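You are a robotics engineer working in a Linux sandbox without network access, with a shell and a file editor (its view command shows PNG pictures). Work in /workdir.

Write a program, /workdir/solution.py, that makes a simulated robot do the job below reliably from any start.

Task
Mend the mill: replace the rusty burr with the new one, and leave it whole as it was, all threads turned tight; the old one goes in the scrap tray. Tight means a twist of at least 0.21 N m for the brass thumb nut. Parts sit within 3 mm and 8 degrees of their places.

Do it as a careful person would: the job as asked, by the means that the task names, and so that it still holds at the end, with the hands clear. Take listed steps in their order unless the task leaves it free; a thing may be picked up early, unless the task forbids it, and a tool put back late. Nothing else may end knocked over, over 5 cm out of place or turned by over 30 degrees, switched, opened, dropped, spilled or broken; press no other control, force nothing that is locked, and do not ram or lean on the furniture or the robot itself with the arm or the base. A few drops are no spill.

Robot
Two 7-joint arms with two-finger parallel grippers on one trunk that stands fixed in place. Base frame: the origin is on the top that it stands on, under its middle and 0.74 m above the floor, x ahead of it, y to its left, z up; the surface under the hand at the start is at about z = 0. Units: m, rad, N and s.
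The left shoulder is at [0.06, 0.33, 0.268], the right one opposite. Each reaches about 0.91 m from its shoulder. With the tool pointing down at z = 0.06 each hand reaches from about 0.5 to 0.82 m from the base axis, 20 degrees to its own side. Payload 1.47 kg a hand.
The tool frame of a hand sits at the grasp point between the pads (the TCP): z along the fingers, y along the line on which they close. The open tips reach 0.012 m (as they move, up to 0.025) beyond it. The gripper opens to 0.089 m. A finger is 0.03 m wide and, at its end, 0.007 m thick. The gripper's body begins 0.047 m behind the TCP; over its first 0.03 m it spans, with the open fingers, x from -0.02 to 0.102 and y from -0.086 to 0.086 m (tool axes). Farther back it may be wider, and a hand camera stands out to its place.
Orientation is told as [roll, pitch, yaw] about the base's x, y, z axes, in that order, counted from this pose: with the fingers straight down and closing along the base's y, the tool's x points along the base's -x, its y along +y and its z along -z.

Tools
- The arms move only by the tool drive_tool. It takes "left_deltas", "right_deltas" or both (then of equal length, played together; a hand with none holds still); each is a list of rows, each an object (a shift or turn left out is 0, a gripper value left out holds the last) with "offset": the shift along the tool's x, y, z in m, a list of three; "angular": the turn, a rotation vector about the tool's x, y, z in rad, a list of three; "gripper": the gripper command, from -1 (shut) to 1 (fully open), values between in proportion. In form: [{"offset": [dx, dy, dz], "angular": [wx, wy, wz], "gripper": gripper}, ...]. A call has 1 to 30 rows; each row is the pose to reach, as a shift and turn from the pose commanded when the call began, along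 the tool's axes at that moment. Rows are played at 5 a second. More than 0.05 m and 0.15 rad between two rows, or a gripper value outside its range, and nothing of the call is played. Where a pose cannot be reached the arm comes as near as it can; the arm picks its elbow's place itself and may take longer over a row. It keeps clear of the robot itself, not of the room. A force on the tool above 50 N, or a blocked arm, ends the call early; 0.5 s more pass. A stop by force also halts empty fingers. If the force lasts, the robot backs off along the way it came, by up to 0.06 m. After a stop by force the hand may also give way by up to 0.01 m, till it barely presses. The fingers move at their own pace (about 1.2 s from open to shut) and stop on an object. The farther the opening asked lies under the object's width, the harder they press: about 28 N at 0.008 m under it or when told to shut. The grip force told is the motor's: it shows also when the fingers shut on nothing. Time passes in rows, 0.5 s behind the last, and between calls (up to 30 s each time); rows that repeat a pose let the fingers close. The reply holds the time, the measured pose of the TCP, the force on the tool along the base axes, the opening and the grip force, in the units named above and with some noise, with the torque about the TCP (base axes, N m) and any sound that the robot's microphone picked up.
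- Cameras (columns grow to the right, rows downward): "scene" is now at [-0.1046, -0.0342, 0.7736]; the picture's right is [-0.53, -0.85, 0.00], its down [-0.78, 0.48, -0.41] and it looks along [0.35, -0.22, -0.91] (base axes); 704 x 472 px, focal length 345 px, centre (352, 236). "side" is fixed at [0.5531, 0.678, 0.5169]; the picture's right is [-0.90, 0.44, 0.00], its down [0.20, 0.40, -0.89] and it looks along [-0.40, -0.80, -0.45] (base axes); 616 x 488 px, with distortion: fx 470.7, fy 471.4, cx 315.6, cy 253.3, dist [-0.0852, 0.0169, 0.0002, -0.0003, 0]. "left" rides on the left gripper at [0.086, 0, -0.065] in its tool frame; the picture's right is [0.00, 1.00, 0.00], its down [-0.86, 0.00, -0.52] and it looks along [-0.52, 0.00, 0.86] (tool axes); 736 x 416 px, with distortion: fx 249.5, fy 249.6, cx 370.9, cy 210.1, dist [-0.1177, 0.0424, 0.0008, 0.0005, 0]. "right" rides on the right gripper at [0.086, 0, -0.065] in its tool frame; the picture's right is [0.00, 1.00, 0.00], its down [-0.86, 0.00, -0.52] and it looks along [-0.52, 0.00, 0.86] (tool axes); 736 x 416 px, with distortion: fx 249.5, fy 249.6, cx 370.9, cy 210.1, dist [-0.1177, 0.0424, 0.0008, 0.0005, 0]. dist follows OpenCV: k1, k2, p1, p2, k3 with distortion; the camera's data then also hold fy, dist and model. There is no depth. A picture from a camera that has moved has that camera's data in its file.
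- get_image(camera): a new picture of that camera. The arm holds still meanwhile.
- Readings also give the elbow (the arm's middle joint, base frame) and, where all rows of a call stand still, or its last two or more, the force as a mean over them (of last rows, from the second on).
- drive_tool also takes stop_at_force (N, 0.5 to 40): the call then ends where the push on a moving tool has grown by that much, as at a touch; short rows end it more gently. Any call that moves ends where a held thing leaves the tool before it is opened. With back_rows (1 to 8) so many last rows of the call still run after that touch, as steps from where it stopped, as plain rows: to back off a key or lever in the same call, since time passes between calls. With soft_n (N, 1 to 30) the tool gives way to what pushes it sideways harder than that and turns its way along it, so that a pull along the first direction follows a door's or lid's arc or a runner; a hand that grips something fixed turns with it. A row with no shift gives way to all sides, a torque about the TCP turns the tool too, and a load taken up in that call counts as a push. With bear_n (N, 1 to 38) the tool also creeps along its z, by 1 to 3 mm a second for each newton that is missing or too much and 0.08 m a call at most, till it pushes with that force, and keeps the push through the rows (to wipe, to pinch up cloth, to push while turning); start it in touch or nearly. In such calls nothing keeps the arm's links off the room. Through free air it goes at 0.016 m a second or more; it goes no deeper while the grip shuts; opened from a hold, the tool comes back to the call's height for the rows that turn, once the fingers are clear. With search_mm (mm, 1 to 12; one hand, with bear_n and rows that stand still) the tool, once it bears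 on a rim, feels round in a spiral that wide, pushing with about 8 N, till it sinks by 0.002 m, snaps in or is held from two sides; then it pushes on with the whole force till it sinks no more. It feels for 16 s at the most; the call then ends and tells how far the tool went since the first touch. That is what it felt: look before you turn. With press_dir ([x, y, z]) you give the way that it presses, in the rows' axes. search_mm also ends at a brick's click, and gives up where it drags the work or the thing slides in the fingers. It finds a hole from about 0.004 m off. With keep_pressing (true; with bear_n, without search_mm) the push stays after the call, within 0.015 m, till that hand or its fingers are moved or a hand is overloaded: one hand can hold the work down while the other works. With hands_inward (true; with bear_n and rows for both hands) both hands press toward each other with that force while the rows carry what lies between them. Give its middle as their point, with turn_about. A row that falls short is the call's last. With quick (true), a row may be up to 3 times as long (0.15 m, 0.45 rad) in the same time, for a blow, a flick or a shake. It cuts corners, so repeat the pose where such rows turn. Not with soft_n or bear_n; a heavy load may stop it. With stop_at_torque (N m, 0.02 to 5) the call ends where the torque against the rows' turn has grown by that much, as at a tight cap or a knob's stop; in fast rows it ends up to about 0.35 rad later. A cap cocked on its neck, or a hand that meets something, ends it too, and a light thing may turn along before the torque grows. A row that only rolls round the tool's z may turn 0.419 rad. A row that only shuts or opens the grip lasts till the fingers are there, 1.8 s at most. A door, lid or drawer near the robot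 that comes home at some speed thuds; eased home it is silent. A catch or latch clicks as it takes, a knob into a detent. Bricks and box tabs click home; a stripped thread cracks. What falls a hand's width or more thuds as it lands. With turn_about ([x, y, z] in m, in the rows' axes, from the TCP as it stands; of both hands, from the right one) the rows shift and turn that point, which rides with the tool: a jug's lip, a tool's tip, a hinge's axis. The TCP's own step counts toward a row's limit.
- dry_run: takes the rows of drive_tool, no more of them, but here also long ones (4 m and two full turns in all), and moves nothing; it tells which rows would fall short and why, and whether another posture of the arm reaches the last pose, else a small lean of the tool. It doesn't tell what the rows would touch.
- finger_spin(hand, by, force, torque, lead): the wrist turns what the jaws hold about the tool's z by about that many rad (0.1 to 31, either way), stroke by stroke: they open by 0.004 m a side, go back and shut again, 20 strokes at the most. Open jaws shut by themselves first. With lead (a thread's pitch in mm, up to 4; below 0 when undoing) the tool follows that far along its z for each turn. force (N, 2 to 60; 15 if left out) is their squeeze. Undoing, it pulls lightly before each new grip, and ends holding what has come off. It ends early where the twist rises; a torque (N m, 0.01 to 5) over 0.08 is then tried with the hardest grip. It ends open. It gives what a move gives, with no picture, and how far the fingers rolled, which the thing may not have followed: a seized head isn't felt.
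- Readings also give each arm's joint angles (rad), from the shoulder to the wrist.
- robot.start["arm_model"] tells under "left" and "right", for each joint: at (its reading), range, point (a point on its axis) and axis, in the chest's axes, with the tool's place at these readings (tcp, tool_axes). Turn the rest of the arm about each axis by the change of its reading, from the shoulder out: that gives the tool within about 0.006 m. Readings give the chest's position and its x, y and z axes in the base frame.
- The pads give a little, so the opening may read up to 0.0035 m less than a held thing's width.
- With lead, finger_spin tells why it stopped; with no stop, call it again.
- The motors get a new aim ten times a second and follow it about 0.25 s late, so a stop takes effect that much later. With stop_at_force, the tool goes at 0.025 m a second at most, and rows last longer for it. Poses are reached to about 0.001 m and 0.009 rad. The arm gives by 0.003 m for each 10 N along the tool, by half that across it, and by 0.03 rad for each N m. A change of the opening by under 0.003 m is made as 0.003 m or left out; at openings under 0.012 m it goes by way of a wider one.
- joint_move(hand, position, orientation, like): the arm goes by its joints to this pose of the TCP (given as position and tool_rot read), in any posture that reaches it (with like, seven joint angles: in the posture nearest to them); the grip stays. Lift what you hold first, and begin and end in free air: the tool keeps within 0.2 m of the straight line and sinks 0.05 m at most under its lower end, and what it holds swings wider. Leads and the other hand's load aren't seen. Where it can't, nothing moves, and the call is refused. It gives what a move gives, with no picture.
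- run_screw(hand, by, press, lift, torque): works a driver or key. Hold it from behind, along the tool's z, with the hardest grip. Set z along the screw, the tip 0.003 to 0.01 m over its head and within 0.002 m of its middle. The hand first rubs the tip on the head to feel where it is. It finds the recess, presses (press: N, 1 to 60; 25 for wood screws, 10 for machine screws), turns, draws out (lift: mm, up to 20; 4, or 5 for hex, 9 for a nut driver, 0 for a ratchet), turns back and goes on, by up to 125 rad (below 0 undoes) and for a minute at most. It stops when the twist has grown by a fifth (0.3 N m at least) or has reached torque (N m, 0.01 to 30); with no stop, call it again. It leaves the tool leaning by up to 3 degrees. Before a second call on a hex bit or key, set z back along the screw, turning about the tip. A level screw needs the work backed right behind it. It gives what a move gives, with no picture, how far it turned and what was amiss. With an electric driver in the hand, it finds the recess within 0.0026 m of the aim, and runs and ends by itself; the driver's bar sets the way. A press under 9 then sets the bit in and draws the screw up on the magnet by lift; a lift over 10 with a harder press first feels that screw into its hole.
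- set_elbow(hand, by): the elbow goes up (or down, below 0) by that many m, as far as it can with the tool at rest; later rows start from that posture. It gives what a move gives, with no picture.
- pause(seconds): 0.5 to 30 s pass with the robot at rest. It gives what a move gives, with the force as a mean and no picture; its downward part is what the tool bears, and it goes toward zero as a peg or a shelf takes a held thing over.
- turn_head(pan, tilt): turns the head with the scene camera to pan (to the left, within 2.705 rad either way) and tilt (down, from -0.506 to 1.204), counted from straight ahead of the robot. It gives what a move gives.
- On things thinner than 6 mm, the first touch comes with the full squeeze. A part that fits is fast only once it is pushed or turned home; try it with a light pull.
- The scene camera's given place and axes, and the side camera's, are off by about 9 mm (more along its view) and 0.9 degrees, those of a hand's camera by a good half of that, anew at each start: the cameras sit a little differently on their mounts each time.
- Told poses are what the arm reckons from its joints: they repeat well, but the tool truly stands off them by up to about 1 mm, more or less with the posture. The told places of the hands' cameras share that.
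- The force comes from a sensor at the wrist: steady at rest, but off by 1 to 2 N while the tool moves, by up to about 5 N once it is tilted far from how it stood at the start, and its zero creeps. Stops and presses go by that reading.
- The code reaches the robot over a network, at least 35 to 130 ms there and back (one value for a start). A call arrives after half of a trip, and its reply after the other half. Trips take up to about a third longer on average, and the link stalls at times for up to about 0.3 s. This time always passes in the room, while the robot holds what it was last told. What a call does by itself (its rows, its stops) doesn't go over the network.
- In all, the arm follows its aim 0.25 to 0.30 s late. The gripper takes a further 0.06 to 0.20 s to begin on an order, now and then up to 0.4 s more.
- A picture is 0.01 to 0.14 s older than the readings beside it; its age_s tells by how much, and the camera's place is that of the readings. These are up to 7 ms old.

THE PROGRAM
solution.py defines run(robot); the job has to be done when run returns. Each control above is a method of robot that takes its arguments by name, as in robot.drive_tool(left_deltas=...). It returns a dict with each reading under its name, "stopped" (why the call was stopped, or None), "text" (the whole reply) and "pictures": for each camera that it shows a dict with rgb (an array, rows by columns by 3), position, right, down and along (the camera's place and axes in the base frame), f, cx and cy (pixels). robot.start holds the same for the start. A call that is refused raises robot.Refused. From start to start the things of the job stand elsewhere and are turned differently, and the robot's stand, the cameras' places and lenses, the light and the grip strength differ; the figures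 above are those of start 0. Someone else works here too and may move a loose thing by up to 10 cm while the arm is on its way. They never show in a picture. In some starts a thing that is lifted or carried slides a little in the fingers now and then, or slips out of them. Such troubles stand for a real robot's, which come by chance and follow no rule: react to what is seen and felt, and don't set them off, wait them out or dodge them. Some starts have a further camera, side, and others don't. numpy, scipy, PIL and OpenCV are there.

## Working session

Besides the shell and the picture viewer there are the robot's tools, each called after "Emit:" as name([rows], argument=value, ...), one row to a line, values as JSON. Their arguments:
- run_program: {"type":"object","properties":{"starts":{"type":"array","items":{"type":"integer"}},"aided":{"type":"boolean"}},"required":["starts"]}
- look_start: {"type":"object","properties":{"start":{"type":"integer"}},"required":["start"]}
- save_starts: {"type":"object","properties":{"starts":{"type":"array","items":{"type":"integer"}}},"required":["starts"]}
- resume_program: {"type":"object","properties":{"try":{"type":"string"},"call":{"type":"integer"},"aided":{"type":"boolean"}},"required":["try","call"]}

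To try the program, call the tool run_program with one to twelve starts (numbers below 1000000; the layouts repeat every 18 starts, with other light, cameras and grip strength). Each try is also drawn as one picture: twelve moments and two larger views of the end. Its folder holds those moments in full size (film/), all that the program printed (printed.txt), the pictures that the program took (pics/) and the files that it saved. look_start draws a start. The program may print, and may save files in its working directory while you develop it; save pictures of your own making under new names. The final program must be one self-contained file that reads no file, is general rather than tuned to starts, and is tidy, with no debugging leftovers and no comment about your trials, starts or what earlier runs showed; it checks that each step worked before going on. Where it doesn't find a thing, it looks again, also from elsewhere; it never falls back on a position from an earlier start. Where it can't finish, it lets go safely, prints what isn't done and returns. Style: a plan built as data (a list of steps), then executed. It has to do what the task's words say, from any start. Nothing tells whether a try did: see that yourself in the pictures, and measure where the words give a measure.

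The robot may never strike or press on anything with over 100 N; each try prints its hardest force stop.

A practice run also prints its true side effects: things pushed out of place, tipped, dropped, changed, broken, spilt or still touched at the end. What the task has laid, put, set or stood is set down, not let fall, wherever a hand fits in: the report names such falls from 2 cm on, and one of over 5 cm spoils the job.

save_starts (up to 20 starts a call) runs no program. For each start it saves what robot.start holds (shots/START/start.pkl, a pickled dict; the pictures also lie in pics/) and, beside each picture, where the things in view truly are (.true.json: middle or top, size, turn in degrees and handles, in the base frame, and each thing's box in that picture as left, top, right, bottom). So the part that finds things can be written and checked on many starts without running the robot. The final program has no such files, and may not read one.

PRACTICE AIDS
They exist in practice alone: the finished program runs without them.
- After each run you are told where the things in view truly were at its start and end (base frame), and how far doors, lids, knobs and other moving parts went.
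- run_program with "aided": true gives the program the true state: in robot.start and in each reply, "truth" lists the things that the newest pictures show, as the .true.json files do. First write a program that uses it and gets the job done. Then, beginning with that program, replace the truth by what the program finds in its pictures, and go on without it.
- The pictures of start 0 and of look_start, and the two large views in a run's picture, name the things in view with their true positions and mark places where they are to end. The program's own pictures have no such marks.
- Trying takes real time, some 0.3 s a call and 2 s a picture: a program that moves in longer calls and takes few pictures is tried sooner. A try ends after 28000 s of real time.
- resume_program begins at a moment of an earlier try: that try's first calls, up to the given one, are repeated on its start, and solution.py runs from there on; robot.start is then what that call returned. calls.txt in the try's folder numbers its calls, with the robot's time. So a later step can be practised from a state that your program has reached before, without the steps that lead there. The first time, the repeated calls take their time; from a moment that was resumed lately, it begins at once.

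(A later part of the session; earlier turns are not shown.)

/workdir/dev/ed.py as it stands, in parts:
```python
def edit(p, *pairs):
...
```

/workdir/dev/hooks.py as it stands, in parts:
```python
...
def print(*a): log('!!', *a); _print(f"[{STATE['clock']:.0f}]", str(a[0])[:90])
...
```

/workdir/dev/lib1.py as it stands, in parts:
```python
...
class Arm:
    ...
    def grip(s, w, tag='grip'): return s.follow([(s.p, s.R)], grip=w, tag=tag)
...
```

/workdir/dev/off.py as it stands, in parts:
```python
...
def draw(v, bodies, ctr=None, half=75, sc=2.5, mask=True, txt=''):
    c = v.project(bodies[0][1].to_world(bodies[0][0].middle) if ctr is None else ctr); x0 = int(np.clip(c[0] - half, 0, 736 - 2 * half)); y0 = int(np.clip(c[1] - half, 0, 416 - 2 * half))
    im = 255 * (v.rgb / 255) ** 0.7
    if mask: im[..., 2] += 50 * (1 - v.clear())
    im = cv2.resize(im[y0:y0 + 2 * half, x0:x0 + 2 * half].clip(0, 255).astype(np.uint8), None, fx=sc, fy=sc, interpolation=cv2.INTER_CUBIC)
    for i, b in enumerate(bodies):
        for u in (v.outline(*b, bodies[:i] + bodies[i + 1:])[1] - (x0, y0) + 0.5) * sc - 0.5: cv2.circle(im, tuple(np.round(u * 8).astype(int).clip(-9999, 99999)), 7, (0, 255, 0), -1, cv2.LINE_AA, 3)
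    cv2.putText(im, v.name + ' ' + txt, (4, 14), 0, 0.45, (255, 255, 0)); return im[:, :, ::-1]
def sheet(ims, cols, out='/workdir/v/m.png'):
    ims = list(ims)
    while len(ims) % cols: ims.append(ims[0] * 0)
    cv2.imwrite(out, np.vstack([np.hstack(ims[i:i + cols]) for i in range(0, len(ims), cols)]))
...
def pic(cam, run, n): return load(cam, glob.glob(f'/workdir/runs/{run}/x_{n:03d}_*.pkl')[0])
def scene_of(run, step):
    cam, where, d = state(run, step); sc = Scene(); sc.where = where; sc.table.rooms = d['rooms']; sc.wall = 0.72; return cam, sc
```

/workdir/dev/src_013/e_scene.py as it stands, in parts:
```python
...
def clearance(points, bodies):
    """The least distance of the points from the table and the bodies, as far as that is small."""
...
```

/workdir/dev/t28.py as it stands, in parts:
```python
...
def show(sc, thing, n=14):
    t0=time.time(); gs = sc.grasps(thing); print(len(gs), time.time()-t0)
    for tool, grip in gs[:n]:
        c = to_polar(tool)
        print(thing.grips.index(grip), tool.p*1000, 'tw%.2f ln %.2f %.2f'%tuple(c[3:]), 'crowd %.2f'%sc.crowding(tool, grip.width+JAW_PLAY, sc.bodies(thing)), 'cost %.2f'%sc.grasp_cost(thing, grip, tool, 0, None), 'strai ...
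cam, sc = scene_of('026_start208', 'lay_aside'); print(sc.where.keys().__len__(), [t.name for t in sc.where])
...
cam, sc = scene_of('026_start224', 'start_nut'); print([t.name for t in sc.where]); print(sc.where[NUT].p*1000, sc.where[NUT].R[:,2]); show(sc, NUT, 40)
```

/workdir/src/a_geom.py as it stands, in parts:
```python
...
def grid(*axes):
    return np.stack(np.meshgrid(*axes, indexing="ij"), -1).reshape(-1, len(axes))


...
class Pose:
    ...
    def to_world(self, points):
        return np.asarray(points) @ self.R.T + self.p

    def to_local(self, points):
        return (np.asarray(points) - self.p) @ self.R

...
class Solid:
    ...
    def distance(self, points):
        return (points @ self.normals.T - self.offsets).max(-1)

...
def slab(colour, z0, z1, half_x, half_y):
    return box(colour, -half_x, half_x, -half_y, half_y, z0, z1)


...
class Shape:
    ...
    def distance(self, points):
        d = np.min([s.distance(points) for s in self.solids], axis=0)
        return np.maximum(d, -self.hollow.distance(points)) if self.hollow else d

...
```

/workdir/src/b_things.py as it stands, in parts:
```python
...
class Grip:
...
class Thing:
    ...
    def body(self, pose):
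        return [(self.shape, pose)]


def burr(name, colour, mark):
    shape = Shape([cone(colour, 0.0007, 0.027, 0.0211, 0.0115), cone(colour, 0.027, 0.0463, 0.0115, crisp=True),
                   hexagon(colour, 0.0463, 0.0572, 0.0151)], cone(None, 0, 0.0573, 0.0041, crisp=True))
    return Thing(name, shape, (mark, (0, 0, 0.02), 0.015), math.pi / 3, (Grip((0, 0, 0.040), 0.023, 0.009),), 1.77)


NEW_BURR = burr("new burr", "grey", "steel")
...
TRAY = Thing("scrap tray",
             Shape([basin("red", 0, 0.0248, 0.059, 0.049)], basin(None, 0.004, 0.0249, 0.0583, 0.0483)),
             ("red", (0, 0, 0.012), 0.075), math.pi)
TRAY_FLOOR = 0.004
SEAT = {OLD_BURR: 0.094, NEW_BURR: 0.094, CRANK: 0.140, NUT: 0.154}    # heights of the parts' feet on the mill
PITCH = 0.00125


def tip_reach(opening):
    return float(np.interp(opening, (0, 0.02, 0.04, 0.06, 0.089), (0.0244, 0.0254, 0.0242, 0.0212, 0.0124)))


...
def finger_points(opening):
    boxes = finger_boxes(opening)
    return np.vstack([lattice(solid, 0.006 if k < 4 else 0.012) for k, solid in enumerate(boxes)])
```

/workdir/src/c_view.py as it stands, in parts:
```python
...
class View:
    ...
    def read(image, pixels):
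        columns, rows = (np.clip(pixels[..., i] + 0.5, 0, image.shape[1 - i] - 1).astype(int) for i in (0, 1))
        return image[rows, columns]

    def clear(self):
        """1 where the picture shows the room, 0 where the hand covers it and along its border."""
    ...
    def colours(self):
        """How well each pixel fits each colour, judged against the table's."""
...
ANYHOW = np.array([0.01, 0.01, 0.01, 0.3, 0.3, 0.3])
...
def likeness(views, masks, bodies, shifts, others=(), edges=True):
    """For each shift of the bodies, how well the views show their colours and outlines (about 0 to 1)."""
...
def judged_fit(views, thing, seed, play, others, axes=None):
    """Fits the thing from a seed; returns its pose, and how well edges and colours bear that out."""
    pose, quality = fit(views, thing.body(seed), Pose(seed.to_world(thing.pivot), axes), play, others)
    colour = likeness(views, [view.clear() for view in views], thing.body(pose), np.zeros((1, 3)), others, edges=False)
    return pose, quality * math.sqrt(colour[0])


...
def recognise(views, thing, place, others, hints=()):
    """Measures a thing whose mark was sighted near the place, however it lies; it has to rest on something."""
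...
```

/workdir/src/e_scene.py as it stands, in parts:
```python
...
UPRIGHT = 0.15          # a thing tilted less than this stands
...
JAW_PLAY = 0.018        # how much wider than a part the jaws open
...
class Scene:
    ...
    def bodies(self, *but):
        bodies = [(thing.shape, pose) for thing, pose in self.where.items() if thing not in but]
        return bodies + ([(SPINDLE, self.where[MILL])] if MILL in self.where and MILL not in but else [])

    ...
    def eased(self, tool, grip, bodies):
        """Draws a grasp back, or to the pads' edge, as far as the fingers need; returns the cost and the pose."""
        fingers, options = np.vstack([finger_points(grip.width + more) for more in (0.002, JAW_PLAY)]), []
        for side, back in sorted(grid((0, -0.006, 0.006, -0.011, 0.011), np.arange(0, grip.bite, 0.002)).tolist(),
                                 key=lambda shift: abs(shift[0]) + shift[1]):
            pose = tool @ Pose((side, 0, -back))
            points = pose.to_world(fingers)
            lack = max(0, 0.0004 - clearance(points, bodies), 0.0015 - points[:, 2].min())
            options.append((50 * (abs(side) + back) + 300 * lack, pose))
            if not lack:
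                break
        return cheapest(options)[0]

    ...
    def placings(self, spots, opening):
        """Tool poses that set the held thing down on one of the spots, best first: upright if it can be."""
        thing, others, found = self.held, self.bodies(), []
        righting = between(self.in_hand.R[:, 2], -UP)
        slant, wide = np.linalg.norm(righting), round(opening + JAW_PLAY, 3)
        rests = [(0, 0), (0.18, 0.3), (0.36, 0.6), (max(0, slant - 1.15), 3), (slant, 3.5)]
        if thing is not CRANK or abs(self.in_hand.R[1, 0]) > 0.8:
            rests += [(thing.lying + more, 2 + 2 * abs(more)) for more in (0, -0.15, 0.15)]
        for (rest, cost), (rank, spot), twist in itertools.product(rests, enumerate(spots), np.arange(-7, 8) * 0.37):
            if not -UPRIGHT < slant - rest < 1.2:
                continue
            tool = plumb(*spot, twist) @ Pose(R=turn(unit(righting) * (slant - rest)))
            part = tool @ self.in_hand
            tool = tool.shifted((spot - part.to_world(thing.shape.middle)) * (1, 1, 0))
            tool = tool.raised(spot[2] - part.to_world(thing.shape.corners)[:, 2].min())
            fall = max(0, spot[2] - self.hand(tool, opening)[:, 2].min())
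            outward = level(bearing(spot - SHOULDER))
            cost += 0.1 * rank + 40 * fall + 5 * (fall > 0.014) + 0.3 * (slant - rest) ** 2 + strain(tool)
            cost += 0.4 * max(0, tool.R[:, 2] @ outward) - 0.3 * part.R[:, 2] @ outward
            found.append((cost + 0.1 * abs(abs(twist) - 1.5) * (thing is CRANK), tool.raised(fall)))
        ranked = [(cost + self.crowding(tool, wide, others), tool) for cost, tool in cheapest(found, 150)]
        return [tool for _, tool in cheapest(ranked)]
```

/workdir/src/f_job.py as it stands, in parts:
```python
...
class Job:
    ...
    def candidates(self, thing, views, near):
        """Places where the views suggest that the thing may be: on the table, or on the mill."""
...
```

View /workdir/runs/031_start243/film.png

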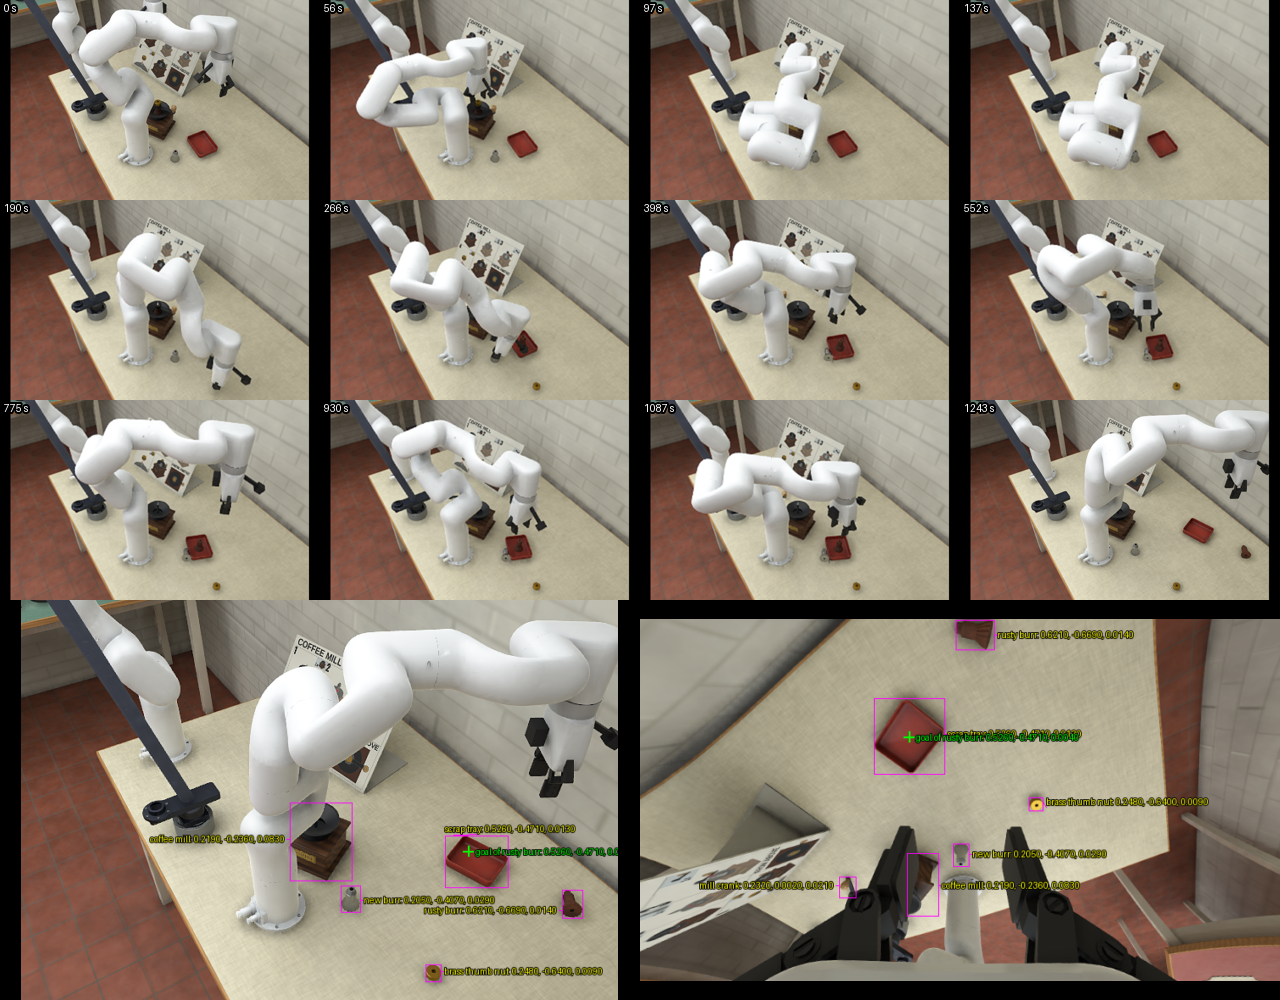

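```bash
cd /workdir; grep -v -E 'pic [0-9]+ views_from|views_from/' runs/031_start243/log.txt | cut -c1-165 | tail -28; export OMP_NUM_THREADS=1; cat > dev/t31.py <<'E'
exec(open('/workdir/dev/off.py').read())
run='031_start243'; cam, sc = scene_of(run, 'scrap'); ims=[]
for n in (23,24,25,38,39,40,41,42,43,44,61,62):
    v=pic(cam,run,n); t=v.truth.get('new burr'); tr=v.truth.get('scrap tray')
    print(n, t and (t['centre'],t['yaw'],t['tilt']), tr and (tr['centre'],tr['yaw'],tr.get('tilt')))
    ims.append(draw(v, sc.bodies(NEW_BURR), ctr=np.array([0.26,-0.45,0.015]), half=80, sc=2.2))
sheet(ims,4)
E
python3 dev/t31.py
```

```text
[1173]   #685 touch/9 p(237.8,-428.8,40.3) tw1.43 ln(-0.45,0.06) F(-0.1,-0.5,0.4) Tz-0.04 w41.3 q3=0.0 S 9: the force on the tool changed by as much as was asked; 
[1173] !! setback: the fingers did not get hold of the new burr
[1174]   #686 set_jaws/1 p(237.9,-428.8,40.3) tw1.42 ln(-0.45,0.07) F(-0.1,-0.5,0.1) Tz-0.05 w59.3 q3=0.0 
[1176]   #687 touch/10 p(237.7,-428.7,90.5) tw1.42 ln(-0.45,0.07) F(0.0,-0.5,0.4) Tz-0.05 w59.3 q3=0.0 
[1184]     recognise new burr (204,-464,23) y-67 t102 err(-2.9,0.2,2.9,-5.9,0.9) credit 0.36 3.5s
[1184]     recognise new burr (235,-340,15) y-40 t94 err(27.2,126.8,-1.6,21.2,-6.8) credit 0.07 3.9s
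[1184]     recognise new burr (126,-356,38) y-105 t127 err(-123.1,81.7,7.2,15.7,25.6) credit 0.25 3.8s
[1204]     recognise new burr (209,-466,19) y-64 t101 err(-1.1,0.7,-0.2,-3.0,-0.2) credit 0.33 4.2s
[1211]   #707 set_jaws/1 p(258.1,-482.4,128.5) tw0.80 ln(0.00,0.00) F(0.0,-0.5,0.4) Tz-0.01 w41.3 q3=-0.2 
[1217]   #708 go/28 p(276.0,-379.5,130.6) tw-2.01 ln(-0.67,0.32) F(0.1,-0.4,0.7) Tz-0.08 w41.3 q3=1.1 
[1217]   #709 pic 199 confirm
[1217]     track new burr (205,-463,21) y-70 t101 err(-2.6,2.6,1.6,-9.0,-0.2) credit 0.42 0.2s
[1221]   #710 touch/16 p(243.6,-422.6,71.3) tw-1.87 ln(-0.71,0.22) F(0.1,-0.5,0.5) Tz-0.09 w41.3 q3=1.2 
[1221]   #711 pic 200 confirm
[1221]     track new burr (206,-463,21) y-70 t101 err(-1.6,2.6,1.6,-8.7,-0.2) credit 0.28 0.2s
[1224]   #712 touch/9 p(244.7,-422.8,35.2) tw-1.87 ln(-0.71,0.22) F(0.0,-0.1,0.8) Tz-0.08 w41.3 q3=1.6 S 9: the force on the tool changed by as much as was asked; 
[1230]   #713 set_jaws/1 p(245.0,-422.8,35.6) tw-1.87 ln(-0.71,0.22) F(1.4,-1.0,1.7) Tz-0.02 w25.2 q3=1.6 
[1232]   #714 touch/7 p(244.0,-422.3,64.2) tw-1.87 ln(-0.71,0.22) F(0.1,-0.7,-4.4) Tz-0.12 w24.7 q3=1.3 
[1232]   #715 pic 201 set_down
[1232]     track new burr (196,-459,45) y-65 t96 err(0.5,-0.3,1.2,1.0,-0.5) credit 0.55 0.2s
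[1238]   #717 go/23 p(494.0,-578.8,89.6) tw-0.71 ln(0.61,0.44) F(0.2,-0.8,-1.1) Tz0.03 w3.1 q3=0.6 
[1238] !! setback: the part slipped in the fingers
[1238] == empty_hand
[1239]   #718 set_jaws/1 p(493.4,-578.6,89.3) tw-0.71 ln(0.61,0.44) F(0.0,-0.7,-1.1) Tz0.01 w3.1 q3=0.6 
[1240]   #719 set_jaws/1 p(493.6,-578.4,88.3) tw-0.71 ln(0.61,0.44) F(0.1,-0.6,0.0) Tz0.02 w49.7 q3=0.6 
[1240] == withdraw
[1243]   #720 go/13 p(494.4,-577.7,379.8) tw0.00 ln(-0.00,0.00) F(0.0,-0.7,0.1) Tz0.0 w49.7 q3=0.8 
[1243] !! Not done: put the new burr on the spindle; put the crank back on; start the thumb nut on its thread; screw the thumb nut tight; check that the mill is whol
23 ([0.264, -0.446, 0.014], 137.0, 101) ([0.331, -0.442, 0.013], 85.0, 0)
24 ([0.264, -0.446, 0.014], 137.0, 101) ([0.331, -0.442, 0.013], 85.0, 0)
25 ([0.264, -0.446, 0.014], 137.0, 101) ([0.331, -0.442, 0.013], 85.0, 0)
38 ([0.264, -0.446, 0.014], 137.0, 101) ([0.331, -0.442, 0.013], 85.0, 0)
39 ([0.264, -0.446, 0.014], 137.0, 101) ([0.331, -0.442, 0.013], 85.0, 0)
40 ([0.264, -0.446, 0.014], 137.0, 101) ([0.331, -0.442, 0.013], 85.0, 0)
41 ([0.264, -0.446, 0.014], 137.0, 101) ([0.331, -0.442, 0.013], 85.0, 0)
42 ([0.264, -0.446, 0.014], 137.0, 101) ([0.331, -0.442, 0.013], 85.0, 0)
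43 ([0.242, -0.449, 0.014], 126.0, 101) ([0.311, -0.45, 0.013], 70.0, 0)
44 ([0.242, -0.449, 0.014], 126.0, 101) ([0.311, -0.45, 0.013], 70.0, 0)
61 ([0.242, -0.449, 0.014], 126.0, 101) ([0.311, -0.45, 0.013], 70.0, 0)
62 ([0.242, -0.449, 0.014], 126.0, 101) ([0.311, -0.45, 0.013], 70.0, 0)
```

View /workdir/v/m.png

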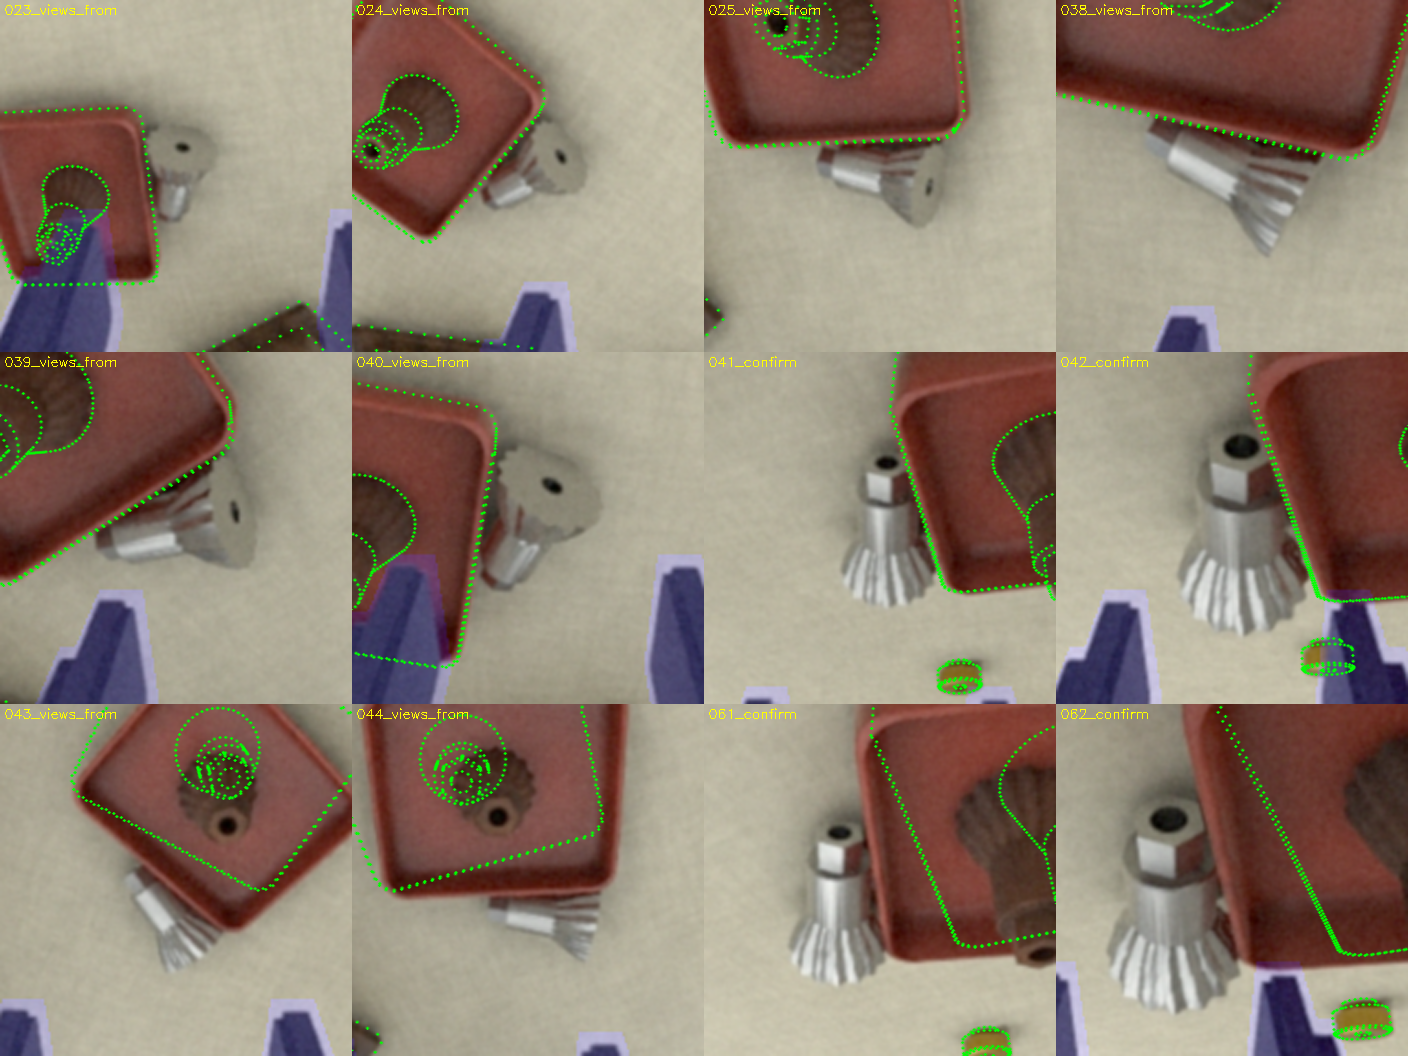

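```bash
cd /workdir; export OMP_NUM_THREADS=1; python3 - <<'E'
import sys; sys.path.insert(0,'dev')
from ed import edit
edit('b_things.py',
('''    return Thing(name, shape, (mark, (0, 0, 0.02), 0.015), math.pi / 3, (Grip((0, 0, 0.040), 0.023, 0.009),), 1.77)''',
'''    grips = Grip((0, 0, 0.040), 0.023, 0.009), Grip((0, 0, 0.029), 0.0565, 0.006, (0, 0, 1), 0.5)
    return Thing(name, shape, (mark, (0, 0, 0.02), 0.015), math.pi / 3, grips, 1.77)'''),
('''TRAY_FLOOR = 0.004
''', '''TRAY_FLOOR = 0.004
TRAY_RIM = np.vstack([grid(np.linspace(-0.055, 0.055, 23), (-0.048, 0.048), [0.025]),
                      grid((-0.058, 0.058), np.linspace(-0.045, 0.045, 19), [0.025])])
'''))
edit('e_scene.py',
('''        fingers, options = np.vstack([finger_points(grip.width + more) for more in (0.002, JAW_PLAY)]), []
''', '''        fingers, options = np.vstack([finger_points(grip.width + more) for more in (0.002, JAW_PLAY)]), []
        jaws = slab(None, -0.03, tip_reach(grip.width), 0.016, (grip.width + JAW_PLAY) / 2 + 0.007)
        rim = self.where[TRAY].to_world(TRAY_RIM)
'''),
('''            lack = max(0, 0.0004 - clearance(points, bodies), 0.0015 - points[:, 2].min())
''', '''            pinch = -jaws.distance(pose.to_local(rim)).min()
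            lack = max(0, 0.0004 - clearance(points, bodies), 0.0015 - points[:, 2].min(), 3 * pinch)
'''),
('''if not -UPRIGHT < slant - rest < 1.2:''', '''if not -UPRIGHT * max(1, rest) < slant - rest < 1.2:'''))
E
cat > dev/t32.py <<'E'
exec(open('/workdir/dev/off.py').read())
exec(open('/workdir/dev/t28.py').read().split('cam, sc')[0].split('\n',1)[1])
run='031_start243'; cam, sc = scene_of(run, 'scrap'); th=NEW_BURR; sc.where.pop(th); others=sc.bodies()
vs=[pic(cam,run,n) for n in (38,39,40)]
job=Job.__new__(Job); job.scene=sc
true_,cr=recognise(vs,th,np.array([0.26,-0.452,0.016]),others); print(true_.p*1000,true_.R[:,2],cr, true_.to_world(th.mark[1])*1000)
sc.where[th]=true_; show(sc,th,12); sc.where.pop(th)
ims=[]
for g in ((23,24,25),(26,27,28),(32,33,34),(38,39,40)):
    vs=[pic(cam,run,n) for n in g]; masks=[v.clear() for v in vs]
    P=job.candidates(th,vs,np.array([0.22,-0.537,0])); print(g,[p*1000 for p in P])
    print('  true:', judged_fit(vs,th,true_,ANYHOW,others)[1], 'colour', likeness(vs,masks,th.body(true_),np.zeros((1,3)),edges=False), 'both', likeness(vs,masks,th.body(true_),np.zeros((1,3))))
    for p in P[:1]:
        pose,cr=recognise(vs,th,p,others); print('  got', pose.p*1000, pose.R[:,2], cr, 'colour', likeness(vs,masks,th.body(pose),np.zeros((1,3)),edges=False), 'both', likeness(vs,masks,th.body(pose),np.zeros((1,3))))
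    for v in vs[:2]:
        ims.append(draw(v,th.body(pose),ctr=true_.to_world(th.mark[1]),half=50,sc=3))
        v2=pic(cam,run,int(v.name[:3])); v2.rgb=np.dstack([v.colours['steel'],v.colours['grey'],v.colours['grey']])*255; ims.append(draw(v2,th.body(true_),ctr=true_.to_world(th.mark[1]),half=50,sc=3))
sheet(ims,4)
E
python3 dev/t32.py
```

```text
[ 251.7 -479.1   24.8] [ 0.2  0.9 -0.3] 0.29346864505010917 [ 256.1 -460.5   18.7]
64 1.7611572742462158
1 [ 259.3 -446.9   32.8] tw0.30 ln -0.30 -0.09 crowd 0.25 cost 2.66 strain 0.02 eased 0.21
1 [ 256.6 -445.4   35.4] tw0.28 ln -0.34 0.05 crowd 0.22 cost 2.66 strain 0.01 eased 0.00
1 [ 259.3 -446.9   32.8] tw-2.84 ln -0.30 -0.09 crowd 0.25 cost 2.66 strain 0.63 eased 0.21
1 [ 256.5 -445.7   34.5] tw0.33 ln -0.25 -0.24 crowd 0.20 cost 2.66 strain 0.75 eased 0.10
1 [ 256.6 -445.4   35.4] tw-2.86 ln -0.34 0.05 crowd 0.22 cost 2.66 strain 0.67 eased 0.00
1 [ 255.  -444.6   37. ] tw-2.89 ln -0.38 0.20 crowd 0.16 cost 2.66 strain 0.72 eased 0.00
1 [ 255.  -444.6   37. ] tw0.25 ln -0.38 0.20 crowd 0.95 cost 2.66 strain 0.01 eased 0.00
1 [ 256.5 -445.7   34.5] tw-2.82 ln -0.25 -0.24 crowd 0.20 cost 2.66 strain 1.31 eased 0.10
1 [ 258.3 -445.2   37.4] tw-2.92 ln -0.41 0.35 crowd 0.18 cost 2.66 strain 0.78 eased 0.20
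1 [ 259.4 -446.    35.6] tw0.34 ln -0.20 -0.38 crowd 0.18 cost 2.66 strain 1.60 eased 0.28
1 [ 258.3 -445.2   37.4] tw0.22 ln -0.41 0.35 crowd 1.72 cost 2.66 strain 0.01 eased 0.20
1 [ 259.4 -446.    35.6] tw-2.80 ln -0.20 -0.38 crowd 0.34 cost 2.66 strain 2.11 eased 0.28
(23, 24, 25) [array([ 245., -465.,   16.]), array([ 235., -330.,   16.]), array([  95., -390.,   16.])]
  true: 0.38905544203912296 colour [0.8] both [0.6]
  got [ 250.6 -467.    54.9] [ 0.3 -0.1 -0.9] 0.2415698898551723 colour [0.8] both [0.5]
(26, 27, 28) [array([ 245., -465.,   16.]), array([ 105., -385.,   16.]), array([ 115., -325.,   16.])]
  true: 0.3188440302703243 colour [0.7] both [0.5]
  got [ 250.7 -478.    17.7] [0.2 1.  0.1] 0.17540487612542707 colour [0.7] both [0.5]
(32, 33, 34) [array([ 250., -480.,   16.]), array([ 260., -445.,   16.]), array([ 290., -205.,   16.])]
  true: 0.49060044000501235 colour [1.] both [0.5]
  got [ 256.7 -449.    -5.2] [ 0. -0.  1.] 0.21706446179450684 colour [0.9] both [0.6]
(38, 39, 40) [array([ 245., -460.,   16.]), array([  45., -380.,   16.]), array([  95., -390.,   16.])]
  true: 0.3136044880922861 colour [0.7] both [0.5]
  got [ 252.2 -479.2   25.4] [ 0.2  0.9 -0.4] 0.24995913052801702 colour [0.7] both [0.5]
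```

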